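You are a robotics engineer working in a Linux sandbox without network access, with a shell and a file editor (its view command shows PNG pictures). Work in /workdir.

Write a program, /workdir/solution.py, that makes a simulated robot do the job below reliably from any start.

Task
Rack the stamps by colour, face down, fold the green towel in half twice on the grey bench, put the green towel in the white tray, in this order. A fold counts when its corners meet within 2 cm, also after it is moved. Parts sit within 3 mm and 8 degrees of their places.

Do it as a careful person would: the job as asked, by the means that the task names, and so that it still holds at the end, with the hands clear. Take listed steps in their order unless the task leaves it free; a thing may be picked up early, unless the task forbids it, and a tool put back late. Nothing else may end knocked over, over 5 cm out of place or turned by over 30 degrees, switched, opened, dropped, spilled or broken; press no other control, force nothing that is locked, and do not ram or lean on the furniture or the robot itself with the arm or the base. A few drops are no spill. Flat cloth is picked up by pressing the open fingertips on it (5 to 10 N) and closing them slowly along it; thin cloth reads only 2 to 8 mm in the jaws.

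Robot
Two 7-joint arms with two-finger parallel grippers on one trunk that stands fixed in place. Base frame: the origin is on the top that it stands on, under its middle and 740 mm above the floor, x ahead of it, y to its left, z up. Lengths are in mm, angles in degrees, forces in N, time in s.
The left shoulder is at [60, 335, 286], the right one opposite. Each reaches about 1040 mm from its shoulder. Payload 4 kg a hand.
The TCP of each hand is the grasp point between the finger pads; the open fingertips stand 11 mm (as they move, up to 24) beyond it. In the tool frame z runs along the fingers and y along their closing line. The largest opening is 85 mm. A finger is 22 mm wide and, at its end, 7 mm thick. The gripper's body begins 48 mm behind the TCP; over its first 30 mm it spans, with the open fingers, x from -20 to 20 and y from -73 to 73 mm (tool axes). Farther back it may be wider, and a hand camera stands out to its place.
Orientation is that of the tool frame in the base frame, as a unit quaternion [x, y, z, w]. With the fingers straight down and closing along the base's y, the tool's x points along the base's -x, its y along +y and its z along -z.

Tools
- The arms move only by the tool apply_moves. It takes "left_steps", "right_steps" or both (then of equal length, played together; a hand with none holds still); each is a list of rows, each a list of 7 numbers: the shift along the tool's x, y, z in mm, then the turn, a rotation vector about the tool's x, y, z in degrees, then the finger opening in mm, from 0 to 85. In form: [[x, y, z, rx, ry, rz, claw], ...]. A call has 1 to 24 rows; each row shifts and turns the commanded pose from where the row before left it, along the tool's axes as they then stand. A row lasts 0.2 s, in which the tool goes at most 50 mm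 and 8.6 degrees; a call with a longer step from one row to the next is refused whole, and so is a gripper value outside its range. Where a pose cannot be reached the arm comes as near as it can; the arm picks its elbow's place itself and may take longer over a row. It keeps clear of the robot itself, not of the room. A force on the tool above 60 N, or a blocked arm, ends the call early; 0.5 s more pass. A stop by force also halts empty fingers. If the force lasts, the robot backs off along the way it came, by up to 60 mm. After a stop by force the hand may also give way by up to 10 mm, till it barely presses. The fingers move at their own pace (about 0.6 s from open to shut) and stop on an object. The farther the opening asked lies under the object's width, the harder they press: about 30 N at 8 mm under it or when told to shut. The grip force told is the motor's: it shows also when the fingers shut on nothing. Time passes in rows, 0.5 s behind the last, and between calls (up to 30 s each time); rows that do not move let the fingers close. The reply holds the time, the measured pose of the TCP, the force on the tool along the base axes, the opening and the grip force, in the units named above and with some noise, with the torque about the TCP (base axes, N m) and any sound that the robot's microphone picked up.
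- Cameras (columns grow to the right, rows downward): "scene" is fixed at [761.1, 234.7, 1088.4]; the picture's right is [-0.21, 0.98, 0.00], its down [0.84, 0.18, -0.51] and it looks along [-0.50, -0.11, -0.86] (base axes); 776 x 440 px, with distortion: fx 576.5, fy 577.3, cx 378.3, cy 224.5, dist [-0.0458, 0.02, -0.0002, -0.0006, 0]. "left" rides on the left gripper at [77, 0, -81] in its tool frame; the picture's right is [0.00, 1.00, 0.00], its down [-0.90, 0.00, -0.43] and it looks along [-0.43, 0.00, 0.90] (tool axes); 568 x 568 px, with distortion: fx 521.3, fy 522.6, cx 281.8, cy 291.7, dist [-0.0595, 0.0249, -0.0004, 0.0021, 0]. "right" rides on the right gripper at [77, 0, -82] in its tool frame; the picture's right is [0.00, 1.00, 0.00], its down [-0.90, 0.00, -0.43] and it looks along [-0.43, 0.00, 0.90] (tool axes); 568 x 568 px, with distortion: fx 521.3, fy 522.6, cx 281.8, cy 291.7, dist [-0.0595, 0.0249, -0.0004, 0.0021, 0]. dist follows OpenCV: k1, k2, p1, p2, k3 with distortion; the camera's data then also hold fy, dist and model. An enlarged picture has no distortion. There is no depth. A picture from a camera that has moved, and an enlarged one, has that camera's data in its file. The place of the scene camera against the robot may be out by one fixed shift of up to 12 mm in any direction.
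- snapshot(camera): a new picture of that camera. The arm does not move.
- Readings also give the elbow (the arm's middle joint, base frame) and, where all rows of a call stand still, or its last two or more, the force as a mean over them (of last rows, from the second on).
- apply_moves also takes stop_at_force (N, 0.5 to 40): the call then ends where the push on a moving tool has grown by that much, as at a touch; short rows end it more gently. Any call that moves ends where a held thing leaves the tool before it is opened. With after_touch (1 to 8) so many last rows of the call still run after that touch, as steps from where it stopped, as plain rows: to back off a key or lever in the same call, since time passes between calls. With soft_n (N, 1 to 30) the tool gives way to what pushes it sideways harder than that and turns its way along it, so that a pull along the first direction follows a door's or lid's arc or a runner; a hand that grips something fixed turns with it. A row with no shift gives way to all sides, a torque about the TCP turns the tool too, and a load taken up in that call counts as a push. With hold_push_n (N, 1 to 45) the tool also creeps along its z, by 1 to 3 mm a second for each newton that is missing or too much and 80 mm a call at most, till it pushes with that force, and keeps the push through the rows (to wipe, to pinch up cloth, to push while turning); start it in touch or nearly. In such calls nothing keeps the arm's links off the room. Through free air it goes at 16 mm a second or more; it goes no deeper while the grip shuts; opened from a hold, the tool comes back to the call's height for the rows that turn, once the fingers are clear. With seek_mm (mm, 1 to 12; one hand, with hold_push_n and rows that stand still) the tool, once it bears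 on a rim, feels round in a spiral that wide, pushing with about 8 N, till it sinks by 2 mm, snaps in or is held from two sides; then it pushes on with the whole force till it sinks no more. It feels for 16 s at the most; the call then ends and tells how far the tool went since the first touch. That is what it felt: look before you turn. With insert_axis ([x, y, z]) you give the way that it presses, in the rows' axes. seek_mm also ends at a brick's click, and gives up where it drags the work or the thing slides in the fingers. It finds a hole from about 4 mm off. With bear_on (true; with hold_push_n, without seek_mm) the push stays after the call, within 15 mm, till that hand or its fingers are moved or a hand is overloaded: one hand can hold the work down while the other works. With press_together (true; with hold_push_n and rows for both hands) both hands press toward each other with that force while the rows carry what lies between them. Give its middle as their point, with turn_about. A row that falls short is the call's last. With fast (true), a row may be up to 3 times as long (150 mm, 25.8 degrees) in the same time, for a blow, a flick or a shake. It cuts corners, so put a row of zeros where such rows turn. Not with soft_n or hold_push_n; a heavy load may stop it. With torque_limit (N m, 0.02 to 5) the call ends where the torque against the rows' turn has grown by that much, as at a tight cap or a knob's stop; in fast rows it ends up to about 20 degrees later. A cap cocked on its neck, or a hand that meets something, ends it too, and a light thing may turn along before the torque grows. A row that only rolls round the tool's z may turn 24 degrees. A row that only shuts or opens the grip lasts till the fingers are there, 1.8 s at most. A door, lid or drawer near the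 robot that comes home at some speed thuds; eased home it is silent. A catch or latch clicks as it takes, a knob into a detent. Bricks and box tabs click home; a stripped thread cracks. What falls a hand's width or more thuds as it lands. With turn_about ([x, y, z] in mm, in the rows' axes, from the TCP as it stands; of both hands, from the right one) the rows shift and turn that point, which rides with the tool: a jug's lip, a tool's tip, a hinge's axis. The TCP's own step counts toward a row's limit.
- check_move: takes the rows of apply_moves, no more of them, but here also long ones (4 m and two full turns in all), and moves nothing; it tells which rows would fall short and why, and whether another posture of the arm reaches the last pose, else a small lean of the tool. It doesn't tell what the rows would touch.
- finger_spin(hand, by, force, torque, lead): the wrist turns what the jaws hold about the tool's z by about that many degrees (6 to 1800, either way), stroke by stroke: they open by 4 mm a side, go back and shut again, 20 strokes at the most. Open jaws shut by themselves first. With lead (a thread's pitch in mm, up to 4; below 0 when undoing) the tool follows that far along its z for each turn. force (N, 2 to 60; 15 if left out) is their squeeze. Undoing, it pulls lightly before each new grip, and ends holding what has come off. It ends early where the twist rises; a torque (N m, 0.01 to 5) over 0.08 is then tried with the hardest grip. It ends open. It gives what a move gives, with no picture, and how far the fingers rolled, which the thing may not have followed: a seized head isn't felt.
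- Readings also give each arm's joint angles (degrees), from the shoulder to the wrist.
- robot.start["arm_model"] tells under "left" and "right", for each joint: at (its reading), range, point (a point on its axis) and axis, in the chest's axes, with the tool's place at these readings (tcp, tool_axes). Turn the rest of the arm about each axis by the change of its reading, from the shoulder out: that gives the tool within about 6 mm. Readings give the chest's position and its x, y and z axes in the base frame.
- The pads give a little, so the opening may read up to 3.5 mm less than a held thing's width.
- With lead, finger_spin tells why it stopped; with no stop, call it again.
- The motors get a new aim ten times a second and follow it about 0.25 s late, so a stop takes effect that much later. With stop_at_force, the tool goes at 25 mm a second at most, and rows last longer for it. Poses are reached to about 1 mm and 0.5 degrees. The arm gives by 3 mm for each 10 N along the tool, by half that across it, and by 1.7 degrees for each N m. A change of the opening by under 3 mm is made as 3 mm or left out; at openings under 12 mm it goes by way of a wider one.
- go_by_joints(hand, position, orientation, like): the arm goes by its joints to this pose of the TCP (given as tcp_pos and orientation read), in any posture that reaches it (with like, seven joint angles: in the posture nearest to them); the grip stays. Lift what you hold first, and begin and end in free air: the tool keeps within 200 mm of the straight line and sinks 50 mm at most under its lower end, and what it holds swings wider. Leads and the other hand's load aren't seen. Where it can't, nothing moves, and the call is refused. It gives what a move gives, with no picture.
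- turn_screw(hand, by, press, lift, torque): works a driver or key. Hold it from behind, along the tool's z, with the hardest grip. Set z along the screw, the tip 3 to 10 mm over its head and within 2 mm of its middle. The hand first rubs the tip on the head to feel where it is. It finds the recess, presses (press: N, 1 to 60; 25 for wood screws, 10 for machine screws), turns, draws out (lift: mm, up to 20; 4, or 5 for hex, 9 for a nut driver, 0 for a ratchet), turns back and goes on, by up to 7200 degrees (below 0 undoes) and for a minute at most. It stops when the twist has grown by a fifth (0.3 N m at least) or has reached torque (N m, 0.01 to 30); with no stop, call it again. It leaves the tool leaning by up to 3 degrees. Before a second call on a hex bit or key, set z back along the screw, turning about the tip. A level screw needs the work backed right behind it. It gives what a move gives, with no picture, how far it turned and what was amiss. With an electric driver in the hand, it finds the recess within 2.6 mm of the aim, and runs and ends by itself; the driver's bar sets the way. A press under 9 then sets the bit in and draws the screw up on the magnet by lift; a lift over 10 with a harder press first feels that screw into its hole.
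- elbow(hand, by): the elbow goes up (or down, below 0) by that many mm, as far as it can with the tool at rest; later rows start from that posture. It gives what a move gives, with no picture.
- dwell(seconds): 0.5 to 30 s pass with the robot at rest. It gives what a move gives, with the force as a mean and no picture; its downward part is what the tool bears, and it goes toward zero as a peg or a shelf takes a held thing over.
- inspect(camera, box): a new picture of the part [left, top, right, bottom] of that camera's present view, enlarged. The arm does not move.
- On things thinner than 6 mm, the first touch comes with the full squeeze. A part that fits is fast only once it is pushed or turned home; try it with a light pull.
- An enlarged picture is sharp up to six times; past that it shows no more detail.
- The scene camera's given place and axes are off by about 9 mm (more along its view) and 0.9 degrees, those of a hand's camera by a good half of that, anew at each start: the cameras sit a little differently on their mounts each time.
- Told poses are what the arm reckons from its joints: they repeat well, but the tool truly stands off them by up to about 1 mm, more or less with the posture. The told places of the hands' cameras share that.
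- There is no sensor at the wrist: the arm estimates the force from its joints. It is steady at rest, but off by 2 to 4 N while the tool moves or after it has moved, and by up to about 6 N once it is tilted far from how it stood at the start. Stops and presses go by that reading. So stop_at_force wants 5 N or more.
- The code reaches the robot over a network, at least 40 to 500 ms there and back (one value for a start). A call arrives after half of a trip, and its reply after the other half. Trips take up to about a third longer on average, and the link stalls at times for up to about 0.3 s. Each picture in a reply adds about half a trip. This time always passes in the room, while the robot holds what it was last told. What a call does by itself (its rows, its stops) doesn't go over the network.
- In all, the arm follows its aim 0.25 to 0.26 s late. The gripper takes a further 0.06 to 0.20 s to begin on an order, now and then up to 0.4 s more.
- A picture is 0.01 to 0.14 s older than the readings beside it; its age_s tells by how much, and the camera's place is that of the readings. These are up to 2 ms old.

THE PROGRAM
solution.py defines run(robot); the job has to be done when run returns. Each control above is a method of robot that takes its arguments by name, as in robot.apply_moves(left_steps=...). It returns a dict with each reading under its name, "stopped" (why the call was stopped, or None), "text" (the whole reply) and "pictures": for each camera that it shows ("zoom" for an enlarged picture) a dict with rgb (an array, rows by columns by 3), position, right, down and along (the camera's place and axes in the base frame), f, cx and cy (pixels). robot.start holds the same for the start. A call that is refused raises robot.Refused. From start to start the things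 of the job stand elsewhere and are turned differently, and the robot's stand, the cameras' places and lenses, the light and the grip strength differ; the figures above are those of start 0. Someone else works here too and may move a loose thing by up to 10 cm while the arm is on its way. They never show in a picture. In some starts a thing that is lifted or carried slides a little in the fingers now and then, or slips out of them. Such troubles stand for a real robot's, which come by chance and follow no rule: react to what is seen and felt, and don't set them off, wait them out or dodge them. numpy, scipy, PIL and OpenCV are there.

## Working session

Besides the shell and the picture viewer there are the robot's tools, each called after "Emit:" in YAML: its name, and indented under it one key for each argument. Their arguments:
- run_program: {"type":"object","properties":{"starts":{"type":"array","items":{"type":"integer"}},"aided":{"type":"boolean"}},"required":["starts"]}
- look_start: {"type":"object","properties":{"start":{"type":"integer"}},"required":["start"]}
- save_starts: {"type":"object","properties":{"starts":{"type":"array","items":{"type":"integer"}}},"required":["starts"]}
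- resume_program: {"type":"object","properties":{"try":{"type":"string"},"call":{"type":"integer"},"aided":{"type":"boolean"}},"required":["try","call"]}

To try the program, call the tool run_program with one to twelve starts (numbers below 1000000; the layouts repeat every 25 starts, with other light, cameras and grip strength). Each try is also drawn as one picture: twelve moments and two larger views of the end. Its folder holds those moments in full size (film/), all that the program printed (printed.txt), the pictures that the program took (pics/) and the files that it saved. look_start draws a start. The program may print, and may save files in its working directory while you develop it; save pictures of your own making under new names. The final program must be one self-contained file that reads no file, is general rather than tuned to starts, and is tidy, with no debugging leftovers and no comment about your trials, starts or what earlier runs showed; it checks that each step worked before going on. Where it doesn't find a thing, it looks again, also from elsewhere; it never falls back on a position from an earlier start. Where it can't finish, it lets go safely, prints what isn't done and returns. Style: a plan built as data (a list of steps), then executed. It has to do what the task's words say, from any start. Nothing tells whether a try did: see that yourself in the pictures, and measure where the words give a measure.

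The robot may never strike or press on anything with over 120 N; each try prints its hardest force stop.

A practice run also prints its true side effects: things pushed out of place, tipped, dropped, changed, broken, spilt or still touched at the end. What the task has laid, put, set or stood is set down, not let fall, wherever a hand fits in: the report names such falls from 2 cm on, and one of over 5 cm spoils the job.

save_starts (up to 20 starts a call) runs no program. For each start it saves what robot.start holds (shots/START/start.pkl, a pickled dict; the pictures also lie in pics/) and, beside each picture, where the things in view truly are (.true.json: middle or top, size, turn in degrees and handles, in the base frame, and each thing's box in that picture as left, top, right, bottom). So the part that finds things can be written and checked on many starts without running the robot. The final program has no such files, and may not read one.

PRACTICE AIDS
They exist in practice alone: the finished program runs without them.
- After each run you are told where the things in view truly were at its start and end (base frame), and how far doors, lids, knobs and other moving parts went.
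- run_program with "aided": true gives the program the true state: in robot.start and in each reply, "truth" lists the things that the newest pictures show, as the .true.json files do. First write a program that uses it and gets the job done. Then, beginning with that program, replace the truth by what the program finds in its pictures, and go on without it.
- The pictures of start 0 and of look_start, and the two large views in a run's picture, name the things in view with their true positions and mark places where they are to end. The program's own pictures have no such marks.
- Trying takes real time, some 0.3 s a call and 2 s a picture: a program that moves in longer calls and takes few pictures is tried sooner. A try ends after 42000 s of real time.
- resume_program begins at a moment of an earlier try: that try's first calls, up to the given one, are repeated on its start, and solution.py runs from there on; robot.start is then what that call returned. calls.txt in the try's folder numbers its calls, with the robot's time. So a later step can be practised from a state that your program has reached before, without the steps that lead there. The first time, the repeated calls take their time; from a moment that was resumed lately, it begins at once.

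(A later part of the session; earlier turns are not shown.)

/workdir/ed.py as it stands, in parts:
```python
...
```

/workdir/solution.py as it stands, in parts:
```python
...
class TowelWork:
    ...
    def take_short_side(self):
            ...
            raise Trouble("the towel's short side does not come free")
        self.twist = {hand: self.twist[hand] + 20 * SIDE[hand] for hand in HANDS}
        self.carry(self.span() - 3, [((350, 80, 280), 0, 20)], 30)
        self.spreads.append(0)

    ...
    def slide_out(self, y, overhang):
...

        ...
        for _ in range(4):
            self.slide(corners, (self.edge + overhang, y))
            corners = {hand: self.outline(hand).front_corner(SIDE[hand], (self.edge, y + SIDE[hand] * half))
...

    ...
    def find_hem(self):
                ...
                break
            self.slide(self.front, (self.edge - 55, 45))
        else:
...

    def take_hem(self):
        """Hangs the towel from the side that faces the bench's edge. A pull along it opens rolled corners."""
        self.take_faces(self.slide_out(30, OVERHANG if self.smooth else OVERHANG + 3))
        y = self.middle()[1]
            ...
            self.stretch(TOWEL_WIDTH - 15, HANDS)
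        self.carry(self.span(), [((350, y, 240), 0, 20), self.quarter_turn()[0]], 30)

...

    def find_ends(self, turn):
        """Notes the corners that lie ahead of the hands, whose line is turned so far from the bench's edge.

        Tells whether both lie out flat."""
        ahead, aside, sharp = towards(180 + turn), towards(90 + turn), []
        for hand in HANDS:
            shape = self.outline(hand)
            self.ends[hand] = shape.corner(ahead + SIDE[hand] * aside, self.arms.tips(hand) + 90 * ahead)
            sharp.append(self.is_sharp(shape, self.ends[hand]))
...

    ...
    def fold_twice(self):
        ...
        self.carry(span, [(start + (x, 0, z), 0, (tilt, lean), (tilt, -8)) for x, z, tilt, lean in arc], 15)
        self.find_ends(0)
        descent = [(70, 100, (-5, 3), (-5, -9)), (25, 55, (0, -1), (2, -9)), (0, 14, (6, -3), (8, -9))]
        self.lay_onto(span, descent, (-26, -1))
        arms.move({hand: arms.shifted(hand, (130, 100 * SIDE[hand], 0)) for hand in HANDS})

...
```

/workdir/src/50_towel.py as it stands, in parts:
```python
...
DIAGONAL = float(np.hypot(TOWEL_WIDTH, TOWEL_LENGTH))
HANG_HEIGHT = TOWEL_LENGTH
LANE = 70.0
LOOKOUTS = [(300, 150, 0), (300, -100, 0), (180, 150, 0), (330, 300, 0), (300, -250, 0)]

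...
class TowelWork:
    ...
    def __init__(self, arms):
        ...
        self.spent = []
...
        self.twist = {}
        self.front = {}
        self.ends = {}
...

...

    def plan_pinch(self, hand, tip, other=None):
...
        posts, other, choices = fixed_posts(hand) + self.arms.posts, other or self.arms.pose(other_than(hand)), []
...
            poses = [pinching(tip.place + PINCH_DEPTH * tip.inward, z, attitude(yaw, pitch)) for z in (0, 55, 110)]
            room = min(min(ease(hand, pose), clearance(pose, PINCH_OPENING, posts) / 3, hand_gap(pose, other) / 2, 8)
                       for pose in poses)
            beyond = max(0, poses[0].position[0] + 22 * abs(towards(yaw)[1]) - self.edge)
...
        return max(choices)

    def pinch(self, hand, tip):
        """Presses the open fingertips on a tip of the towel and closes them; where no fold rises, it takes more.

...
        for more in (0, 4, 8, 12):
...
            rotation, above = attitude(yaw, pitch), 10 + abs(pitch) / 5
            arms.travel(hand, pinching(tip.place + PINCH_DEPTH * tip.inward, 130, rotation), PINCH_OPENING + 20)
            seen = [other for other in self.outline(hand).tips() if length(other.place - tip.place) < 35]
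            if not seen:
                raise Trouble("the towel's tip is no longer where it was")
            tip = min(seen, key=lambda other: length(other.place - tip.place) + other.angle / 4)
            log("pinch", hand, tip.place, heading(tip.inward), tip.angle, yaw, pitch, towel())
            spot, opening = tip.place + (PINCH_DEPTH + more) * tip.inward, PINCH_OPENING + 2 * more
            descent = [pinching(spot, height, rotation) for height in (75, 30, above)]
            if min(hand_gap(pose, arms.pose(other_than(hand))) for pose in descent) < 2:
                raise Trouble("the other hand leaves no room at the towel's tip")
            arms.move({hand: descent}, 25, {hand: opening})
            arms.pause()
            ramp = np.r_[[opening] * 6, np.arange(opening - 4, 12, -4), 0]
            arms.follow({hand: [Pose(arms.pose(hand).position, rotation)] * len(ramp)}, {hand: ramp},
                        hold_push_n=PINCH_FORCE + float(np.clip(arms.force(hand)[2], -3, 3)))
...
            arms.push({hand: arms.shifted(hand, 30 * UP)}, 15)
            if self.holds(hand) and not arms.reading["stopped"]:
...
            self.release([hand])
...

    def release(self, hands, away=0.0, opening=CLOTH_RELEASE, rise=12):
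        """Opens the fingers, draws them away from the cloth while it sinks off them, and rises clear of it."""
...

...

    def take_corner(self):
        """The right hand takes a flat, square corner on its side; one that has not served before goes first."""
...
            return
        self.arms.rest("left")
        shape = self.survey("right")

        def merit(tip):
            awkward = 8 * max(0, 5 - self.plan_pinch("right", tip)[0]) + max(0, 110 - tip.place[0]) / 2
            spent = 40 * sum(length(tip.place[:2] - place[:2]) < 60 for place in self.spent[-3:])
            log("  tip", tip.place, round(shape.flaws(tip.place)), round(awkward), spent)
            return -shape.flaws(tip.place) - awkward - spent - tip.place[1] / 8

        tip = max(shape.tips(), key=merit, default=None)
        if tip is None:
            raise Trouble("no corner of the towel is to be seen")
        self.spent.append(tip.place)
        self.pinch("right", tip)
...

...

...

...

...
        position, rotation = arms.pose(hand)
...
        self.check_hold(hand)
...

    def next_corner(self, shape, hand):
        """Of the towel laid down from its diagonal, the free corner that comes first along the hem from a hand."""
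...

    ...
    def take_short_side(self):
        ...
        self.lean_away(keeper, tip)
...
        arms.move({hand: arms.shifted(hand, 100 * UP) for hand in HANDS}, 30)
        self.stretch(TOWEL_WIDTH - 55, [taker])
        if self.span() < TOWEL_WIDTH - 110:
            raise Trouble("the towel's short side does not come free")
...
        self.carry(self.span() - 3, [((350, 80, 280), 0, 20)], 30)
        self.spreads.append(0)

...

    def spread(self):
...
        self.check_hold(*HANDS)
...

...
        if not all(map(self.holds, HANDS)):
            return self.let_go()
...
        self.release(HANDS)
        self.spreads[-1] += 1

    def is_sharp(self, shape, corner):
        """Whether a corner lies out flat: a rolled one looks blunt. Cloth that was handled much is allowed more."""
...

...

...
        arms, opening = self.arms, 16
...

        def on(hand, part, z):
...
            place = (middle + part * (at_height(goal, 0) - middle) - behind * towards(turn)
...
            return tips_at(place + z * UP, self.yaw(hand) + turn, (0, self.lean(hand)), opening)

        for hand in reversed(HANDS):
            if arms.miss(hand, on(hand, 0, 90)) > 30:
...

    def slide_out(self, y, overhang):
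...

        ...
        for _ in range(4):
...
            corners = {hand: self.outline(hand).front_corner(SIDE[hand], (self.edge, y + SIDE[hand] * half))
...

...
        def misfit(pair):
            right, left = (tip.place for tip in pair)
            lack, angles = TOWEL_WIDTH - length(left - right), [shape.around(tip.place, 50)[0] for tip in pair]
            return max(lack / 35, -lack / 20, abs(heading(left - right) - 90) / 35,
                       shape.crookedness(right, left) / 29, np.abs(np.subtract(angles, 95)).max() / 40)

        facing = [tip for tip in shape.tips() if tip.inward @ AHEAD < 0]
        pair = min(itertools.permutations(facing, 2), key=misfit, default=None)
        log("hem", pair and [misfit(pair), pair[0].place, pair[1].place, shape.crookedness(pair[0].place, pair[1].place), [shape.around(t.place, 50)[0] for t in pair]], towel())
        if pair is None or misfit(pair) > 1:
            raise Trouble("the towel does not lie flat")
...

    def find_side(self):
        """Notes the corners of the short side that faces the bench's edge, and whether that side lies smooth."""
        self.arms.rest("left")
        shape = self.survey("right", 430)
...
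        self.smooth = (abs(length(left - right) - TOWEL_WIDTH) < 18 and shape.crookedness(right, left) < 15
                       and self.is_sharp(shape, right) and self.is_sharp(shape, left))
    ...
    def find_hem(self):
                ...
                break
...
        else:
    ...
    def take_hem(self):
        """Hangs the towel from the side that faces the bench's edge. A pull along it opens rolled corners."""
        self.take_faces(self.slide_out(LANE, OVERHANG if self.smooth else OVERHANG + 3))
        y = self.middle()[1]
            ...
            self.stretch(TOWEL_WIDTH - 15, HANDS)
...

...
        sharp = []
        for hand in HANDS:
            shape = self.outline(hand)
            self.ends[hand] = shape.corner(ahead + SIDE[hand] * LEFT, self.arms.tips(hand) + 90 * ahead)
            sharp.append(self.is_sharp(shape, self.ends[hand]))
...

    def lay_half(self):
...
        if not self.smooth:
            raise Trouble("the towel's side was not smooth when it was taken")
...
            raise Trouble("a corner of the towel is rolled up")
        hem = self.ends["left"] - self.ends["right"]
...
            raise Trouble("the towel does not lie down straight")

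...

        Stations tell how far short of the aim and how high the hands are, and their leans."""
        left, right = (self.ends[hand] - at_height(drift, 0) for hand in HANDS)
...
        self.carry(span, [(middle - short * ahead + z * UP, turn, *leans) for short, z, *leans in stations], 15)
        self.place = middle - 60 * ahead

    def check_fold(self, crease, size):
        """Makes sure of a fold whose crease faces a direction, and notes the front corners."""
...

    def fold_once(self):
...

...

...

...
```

```bash
cd /workdir; cat > e1.py <<'E'
exec(open('/workdir/ed.py').read())
sub(T,'''        self.twist = {}
''','''        self.holder = None
        self.limp = None
        self.kept = None
        self.twist = {}
''')
between(T,'    def plan_pinch(','    def release(','''    def plan_pinch(self, hand, tip, other=None):
        """How well and with what turn a hand can close across a tip, with its camera on the cloth's side."""
        posts, other, choices = fixed_posts(hand) + self.arms.posts, other or self.arms.pose(other_than(hand)), []
        for skew, pitch in itertools.product((0, -25, 25, -45, 45), (0, -10, 10, -20, 20)):
            yaw = heading(tip.inward) + 180 + skew
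            poses = [pinching(tip.place + PINCH_DEPTH * tip.inward, z, attitude(yaw, pitch)) for z in (0, 55, 110)]
            room = min(min(ease(hand, pose), clearance(pose, PINCH_OPENING, posts) / 3, hand_gap(pose, other) / 2, 8)
                       for pose in poses)
            beyond = max(0, poses[0].position[0] + 22 * abs(towards(yaw)[1]) - self.edge)
            choices.append((room - beyond - abs(skew) / 15 - abs(pitch) / 5, yaw, pitch))
        return max(choices)

    def pinch(self, hand, tip):
        """Presses the open fingertips on a tip of the towel and closes them; where no fold rises, it takes more.

        Tells whether the tip was a crisp corner, which lies out square and rises at once."""
        arms, self.twist[hand] = self.arms, 0
        for more in (0, 4, 8, 12):
            _, yaw, pitch = self.plan_pinch(hand, tip)
            rotation, above = attitude(yaw, pitch), 10 + abs(pitch) / 5
            arms.travel(hand, pinching(tip.place + PINCH_DEPTH * tip.inward, 130, rotation), PINCH_OPENING + 20)
            seen = [other for other in self.outline(hand).tips() if length(other.place - tip.place) < 35]
            if not seen:
                raise Trouble("the towel's tip is no longer where it was")
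            tip = min(seen, key=lambda other: length(other.place - tip.place) + other.angle / 4)
            log("pinch", hand, tip.place, heading(tip.inward), tip.angle, yaw, pitch, towel())
            spot, opening = tip.place + (PINCH_DEPTH + more) * tip.inward, PINCH_OPENING + 2 * more
            descent = [pinching(spot, height, rotation) for height in (75, 30, above)]
            if min(hand_gap(pose, arms.pose(other_than(hand))) for pose in descent) < 2:
                raise Trouble("the other hand leaves no room at the towel's tip")
            arms.move({hand: descent}, 25, {hand: opening})
            arms.pause()
            ramp = np.r_[[opening] * 6, np.arange(opening - 4, 12, -4), 0]
            arms.follow({hand: [Pose(arms.pose(hand).position, rotation)] * len(ramp)}, {hand: ramp},
                        hold_push_n=PINCH_FORCE + float(np.clip(arms.force(hand)[2], -3, 3)))
            log("  shut", arms.force(hand), arms.tips(hand) - spot, arms.opening(hand))
            arms.push({hand: arms.shifted(hand, 30 * UP)}, 15)
            if self.holds(hand) and not arms.reading["stopped"]:
                self.kept = None if self.kept == hand else self.kept
                return not more and 89.5 < tip.angle < 100
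            self.release([hand])
        raise Trouble("the fingers raise no fold in the towel")

''')
between(T,'    def take_corner(','    def next_corner(','''    def take_corner(self):
        """The right hand takes a flat, square corner on its side; one that has not served before goes first."""
        if self.holder and self.holds(self.holder):
            return
        self.arms.rest("left")
        shape = self.survey("right")

        def merit(tip):
            awkward = 8 * max(0, 5 - self.plan_pinch("right", tip)[0]) + max(0, 110 - tip.place[0]) / 2
            spent = 40 * sum(length(tip.place[:2] - place[:2]) < 60 for place in self.spent[-3:])
            log("  tip", tip.place, round(shape.flaws(tip.place)), round(awkward), spent)
            return -shape.flaws(tip.place) - awkward - spent - tip.place[1] / 8

        tip = max(shape.tips(), key=merit, default=None)
        if tip is None:
            raise Trouble("no corner of the towel is to be seen")
        self.spent.append(tip.place)
        self.pinch("right", tip)
        self.holder = "right"

    def trail(self, hand):
        """Hangs the towel from a hand and trails it along the bench; gives the tip that comes last.

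        It is drawn in over the bench's edge, which wipes that tip out flat."""
        arms, side, edge = self.arms, SIDE[hand], self.edge
        x, y, top = edge - 145, 90 - 60 * side, DIAGONAL - 15

        def pose(place, yaw, ahead, outward):
            return tips_at(place, yaw * side + self.twist[hand], (ahead, outward * side))

        self.place = np.array([x, 85 + 120 * side, 0])
        position, rotation = arms.pose(hand)
        arms.move({hand: [Pose(np.array([x + 20, (position[1] + y) / 2, max(position[2], 220)]), rotation),
                          pose((x + 30, y, top), 180, 0, 25)]}, 30)
        self.check_hold(hand)
        arms.move({hand: [pose((edge + 40, y, top), 180, -15, 25), pose((edge + 40, y, top - 110), 180, -10, 20),
                          pose((140, y, 340), 180, 35, 5), pose((180, y + 140 * side, 290), 135, 35, 0),
                          pose((x, 85 + 360 * side, 130), 90, 18, -8)]}, 25)
        other, held = other_than(hand), arms.tips(hand)
        shape = Shape([arms.look_down(other, (x + 20, 85, 0), 330)], arms.grey[other])
        tips = [tip for tip in shape.tips() if tip.inward @ unit(held - tip.place) > 0]
        tail = max(tips, key=lambda tip: length(tip.place - held) - tip.angle / 2, default=None)
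        if tail is None:
            raise Trouble("the towel does not trail out")
        log("kite", tail.place, length(tail.place - held), tail.angle, shape.flaws(tail.place), towel())
        return tail

    def take_diagonal(self):
        """The free hand takes the trailing corner. If that is not the opposite one, it trails the towel in its turn."""
        for _ in range(5):
            hand, other = self.holder, other_than(self.holder)
            tail = self.trail(hand)
            self.pinch(other, tail)
            if length(tail.place - self.arms.tips(hand)) > TOWEL_LENGTH - 50:
                return
            self.keep(other)
        raise Trouble("the towel does not hang open")

''')
sub(T,'''        self.pinch(taker, tip)
        arms.move({hand: arms.shifted(hand, 100 * UP) for hand in HANDS}, 30)
''','''        self.limp = keeper if self.pinch(taker, tip) else taker
        arms.move({hand: arms.shifted(hand, 100 * UP) for hand in HANDS}, 30)
''')
sub(T,'''        self.twist = {hand: self.twist[hand] + 20 * SIDE[hand] for hand in HANDS}
''','''        self.twist = {hand: 20 * SIDE[hand] for hand in HANDS}
''')
between(T,'    def spread(','    def is_sharp(','''    def draw_in(self, x, z):
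        """Hangs the towel from both hands and draws it in over the bench's edge, so that its lower side lies flat."""
        edge, top = self.edge, HANG_HEIGHT + 5
        for step, stations in ((30, [(edge - 50, top, 15)]),
                               (25, [(edge + 30, top, 0), (edge + 30, top - 80, 0), (330, 230, 15), (250, z, 25),
                                     (x, z, 35)])):
            self.carry(self.span(), [((x, LANE, z), 0, lean) for x, z, lean in stations], step)

    def spread(self):
        """Draws the towel in from its pinched side, and lets go only if the other side lies flat."""
        self.check_hold(*HANDS)
        self.draw_in(170, 175)
        self.place = np.array([self.edge - 130, LANE, 0])
        self.flat_side(Shape([self.arms.look_closely(self.place, 210)], self.arms.grey["scene"]))
        self.lay_down()

    def lay_down(self):
        """Lays the held side down behind the flat one, by which the towel is taken next."""
        if not all(map(self.holds, HANDS)):
            return self.let_go()
        self.carry(self.span(), [((210, LANE, 90), 0, 15), ((265, LANE, 20), 0, 0)], 25)
        self.release(HANDS)
        self.spreads[-1] += 1

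''')
between(T,'    def slide(self','        for hand in reversed(HANDS)','''    def slide(self, ends, goal, behind, new_turn=0):
        """Slides the towel, with the fingertips pressed on it behind the ends of a line on it.

        The line's middle comes to the goal, and the line ends turned so far from the bench's edge."""
        arms, opening = self.arms, 16
        middle, line = (ends["left"] + ends["right"]) / 2, ends["left"] - ends["right"]

        def on(hand, part, z):
            turn = (1 - part) * (heading(line) - 90) + part * new_turn
            place = (middle + part * (at_height(goal, 0) - middle) - behind * towards(turn)
                     + SIDE[hand] * (length(line) / 2 - 25) * towards(turn + 90))
            return tips_at(place + z * UP, self.yaw(hand) + turn, (0, self.lean(hand)), opening)

''')
sub(T,'self.slide(corners, (self.edge + overhang, y))','self.slide(corners, (self.edge + overhang, y), 27 + overhang)')
sub(T,'self.slide(self.front, (self.edge - 55, 45))','self.slide(self.front, (self.edge - 55, LANE), 42)')
between(T,'    def find_side(','        self.smooth = (abs','''    def flat_side(self, shape):
        """The right and the left corner of the short side that faces the bench's edge."""
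        def misfit(pair):
            right, left = (tip.place for tip in pair)
            lack, angles = TOWEL_WIDTH - length(left - right), [shape.around(tip.place, 50)[0] for tip in pair]
            return max(lack / 35, -lack / 20, abs(heading(left - right) - 90) / 35,
                       shape.crookedness(right, left) / 29, np.abs(np.subtract(angles, 95)).max() / 40)

        facing = [tip for tip in shape.tips() if tip.inward @ AHEAD < 0]
        pair = min(itertools.permutations(facing, 2), key=misfit, default=None)
        log("hem", pair and [misfit(pair), pair[0].place, pair[1].place, shape.crookedness(pair[0].place, pair[1].place), [shape.around(t.place, 50)[0] for t in pair]], towel())
        if pair is None or misfit(pair) > 1:
            raise Trouble("the towel does not lie flat")
        return [shape.corner(-tip.inward, tip.place) for tip in pair]

    def find_side(self):
        """Notes the corners of the short side that faces the bench's edge, and whether that side lies smooth."""
        self.arms.rest("left")
        shape = self.survey("right", 430)
        right, left = self.flat_side(shape)
''')
sub(T,'self.take_faces(self.slide_out(30, OVERHANG','self.take_faces(self.slide_out(LANE, OVERHANG')
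between(T,'        self.carry(self.span(), [((350, y, 240), 0, 20), self.quarter','    def find_ends(','''        self.carry(self.span(), [((350, y, 240), 0, 20)], 30)

''')
sub(T,'''        """Notes the corners that lie ahead of the hands, whose line is turned so far from the bench's edge.

        Tells whether both lie out flat."""
        ahead, aside, sharp = towards(180 + turn), towards(90 + turn), []
''','''        """Notes the corners that lie ahead of the hands on their way; tells whether both lie out flat."""
        sharp = []
''')
sub(T,'def find_ends(self, turn):','def find_ends(self, ahead):')
sub(T,'shape.corner(ahead + SIDE[hand] * aside,','shape.corner(ahead + SIDE[hand] * LEFT,')
sub(T,'self.find_ends(0)','self.find_ends(-AHEAD)')
between(T,'    def lay_half(','    def check_fold(','''    def lay_half(self):
        """Lays the lower half of the hanging towel down, and brings the held side half way over it."""
        self.draw_in(170, 245)
        if not self.smooth:
            raise Trouble("the towel's side was not smooth when it was taken")
        self.carry(self.span(), [((175, LANE, 165), 0, 25), ((275, LANE, 95), 0, 0)])
        if not self.find_ends(AHEAD):
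            raise Trouble("a corner of the towel is rolled up")
        hem = self.ends["left"] - self.ends["right"]
        if abs(length(hem) - self.size[0]) > 10 or abs(heading(hem) - 90) > 7:
            raise Trouble("the towel does not lie down straight")

    def lay_onto(self, span, ahead, stations, drift):
        """Brings the held corners down on the lying ones, allowing for their drift when they are let go.

        Stations tell how far short of the aim and how high the hands are, and their leans."""
        left, right = (self.ends[hand] - at_height(drift, 0) for hand in HANDS)
        middle, turn = (left + right) / 2, heading(left - right) - 90
        ahead = towards(heading(ahead) + turn)
        self.carry(span, [(middle - short * ahead + z * UP, turn, *leans) for short, z, *leans in stations], 15)
        self.place = middle - 60 * ahead

''')
between(T,'    def fold_once(','    def check_first_fold(','''    def fold_once(self):
        """Brings the held side onto the other on a shallow slope, which keeps it drawn, and slips the fingers out."""
        self.lay_onto(self.span(), AHEAD, [(40, 65, 20), (12, 30, 38), (0, 16, 45)], (15, 0))
        self.release(HANDS, 35 * AHEAD, 14, 0)
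        log("laid", peek(self.arms, 200, (270, 70, 0)))

    def turn_round(self):
        """Slides the folded towel through a quarter turn, so that one end faces the bench's edge."""
        back = np.cross(UP, unit(self.ends["left"] - self.ends["right"])) * self.size[1] / 4
        self.place = np.array([self.edge - 8 - self.size[0] / 2, LANE + 10, 0])
        self.slide({hand: self.ends[hand] + back for hand in HANDS}, self.place, 0, 90)
        self.arms.rest("right")

''')
sub(T,'''        self.lay_onto(span, descent, (-26, -1))
''','''        self.lay_onto(span, -AHEAD, descent, (-26, -1))
        self.release(HANDS, -42 * AHEAD, 20, -2.5)
''')
sub(T,'HANG_HEIGHT = TOWEL_LENGTH\n','HANG_HEIGHT = TOWEL_LENGTH\nLANE = 70.0\n')
E
python3 e1.py
cat > k1.py <<'E'
exec(open('/workdir/load.py').read())
edge=450
def chk(hand,poses,name):
    out=[]
    for a,b in zip(poses,poses[1:]):
        t=turn_between(hand,a,b); ps=[between(a,b,t,p) for p in np.linspace(0,1,9)]; e=[ease(hand,p) for p in ps]; k=np.argmin(e)
        out.append(f"e{min(e):.0f} c{min(clearance(p,0,fixed_posts(hand)) for p in ps):.0f} t{t[0]:.0f}"+(str(posture(hand,ps[k]).round()) if min(e)<6 else ''))
    print(name,hand,' | '.join(out))
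for hand in HANDS:
    side=SIDE[hand]; x,y,top=edge-145,90-60*side,DIAGONAL-15
    for tw in (0,20*side):
        pose=lambda place,yaw,a,o:tips_at(place,yaw*side+tw,(a,o*side))
        chk(hand,[pose((x+30,y,top),180,0,25),pose((edge+40,y,top),180,-15,25),pose((edge+40,y,top-110),180,-10,20),pose((140,y,340),180,35,5),pose((180,y+140*side,290),135,35,0),pose((x,85+360*side,130),90,18,-8)],'trail')
    P=lambda x,z,l:tips_at((x,70+side*131,z),90*side,(l,0))
    chk(hand,[P(400,390,15),P(480,390,0),P(480,310,0),P(330,230,15),P(250,245,25),P(170,245,35),P(175,165,25),P(275,95,0),P(300,65,20),P(328,30,38),P(340,16,45),P(375,16,45),P(375,126,45)],'lay')
    chk(hand,[tips_at(np.array([260+35*p,70+10*p,z])+side*122*towards(90+90*p),90*side+90*p) for p,z in ((0,100),(0,0),(.3,0),(.6,0),(1,0),(1,100))],'turn')
E
python3 k1.py
```

```text
trail left e1 c244 t0[ 30.   1.   0.  77. -21.  88. -32.] | e11 c351 t0 | e11 c111 t0 | e9 c111 t-45 | e9 c204 t-45
trail left e1 c243 t0[ 30.   1.   0.  77. -21.  88. -52.] | e11 c351 t0 | e11 c111 t-0 | e9 c111 t-45 | e9 c206 t-45
lay left e6 c387 t0[ 17.  18.   0.  67.  -5. 109.  72.] | e17 c417 t0 | e14 c322 t0 | e11 c262 t0 | e10 c208 t0 | e10 c189 t0 | e6 c189 t0 | e6 c213 t0 | e25 c270 t0 | e37 c315 t0 | e31 c326 t0 | e20 c357 t0
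turn left e-3 c174 t0[ 35.  31.   0. 144.   0.   5.  55.] | e-8 c153 t27[ 44.  31.   0. 149.   0.  -0.  19.] | e-8 c114 t27[ 44.  31.   0. 149.   0.  -0.  19.] | e-7 c57 t36[ 56.  31.   0. 148.   0.   1. -20.] | e2 c57 t0[ 66.  32.   0. 139.  -0.  10. -66.]
trail right e19 c231 t0 | e25 c317 t0 | e18 c111 t0 | e18 c111 t45 | e19 c110 t45
trail right e19 c223 t0 | e25 c317 t-0 | e18 c115 t0 | e18 c115 t45 | e19 c113 t45
lay right e3 c306 t0[ 32.  27.   0.  53.  -9. 112.  55.] | e14 c306 t0 | e22 c274 t0 | e20 c204 t0 | e19 c137 t0 | e19 c116 t0 | e19 c116 t0 | e21 c161 t0 | e36 c215 t0 | e31 c266 t0 | e26 c279 t0 | e15 c306 t0
turn right e11 c139 t0 | e11 c139 t27 | e18 c181 t27 | e26 c223 t36 | e34 c252 t0
```

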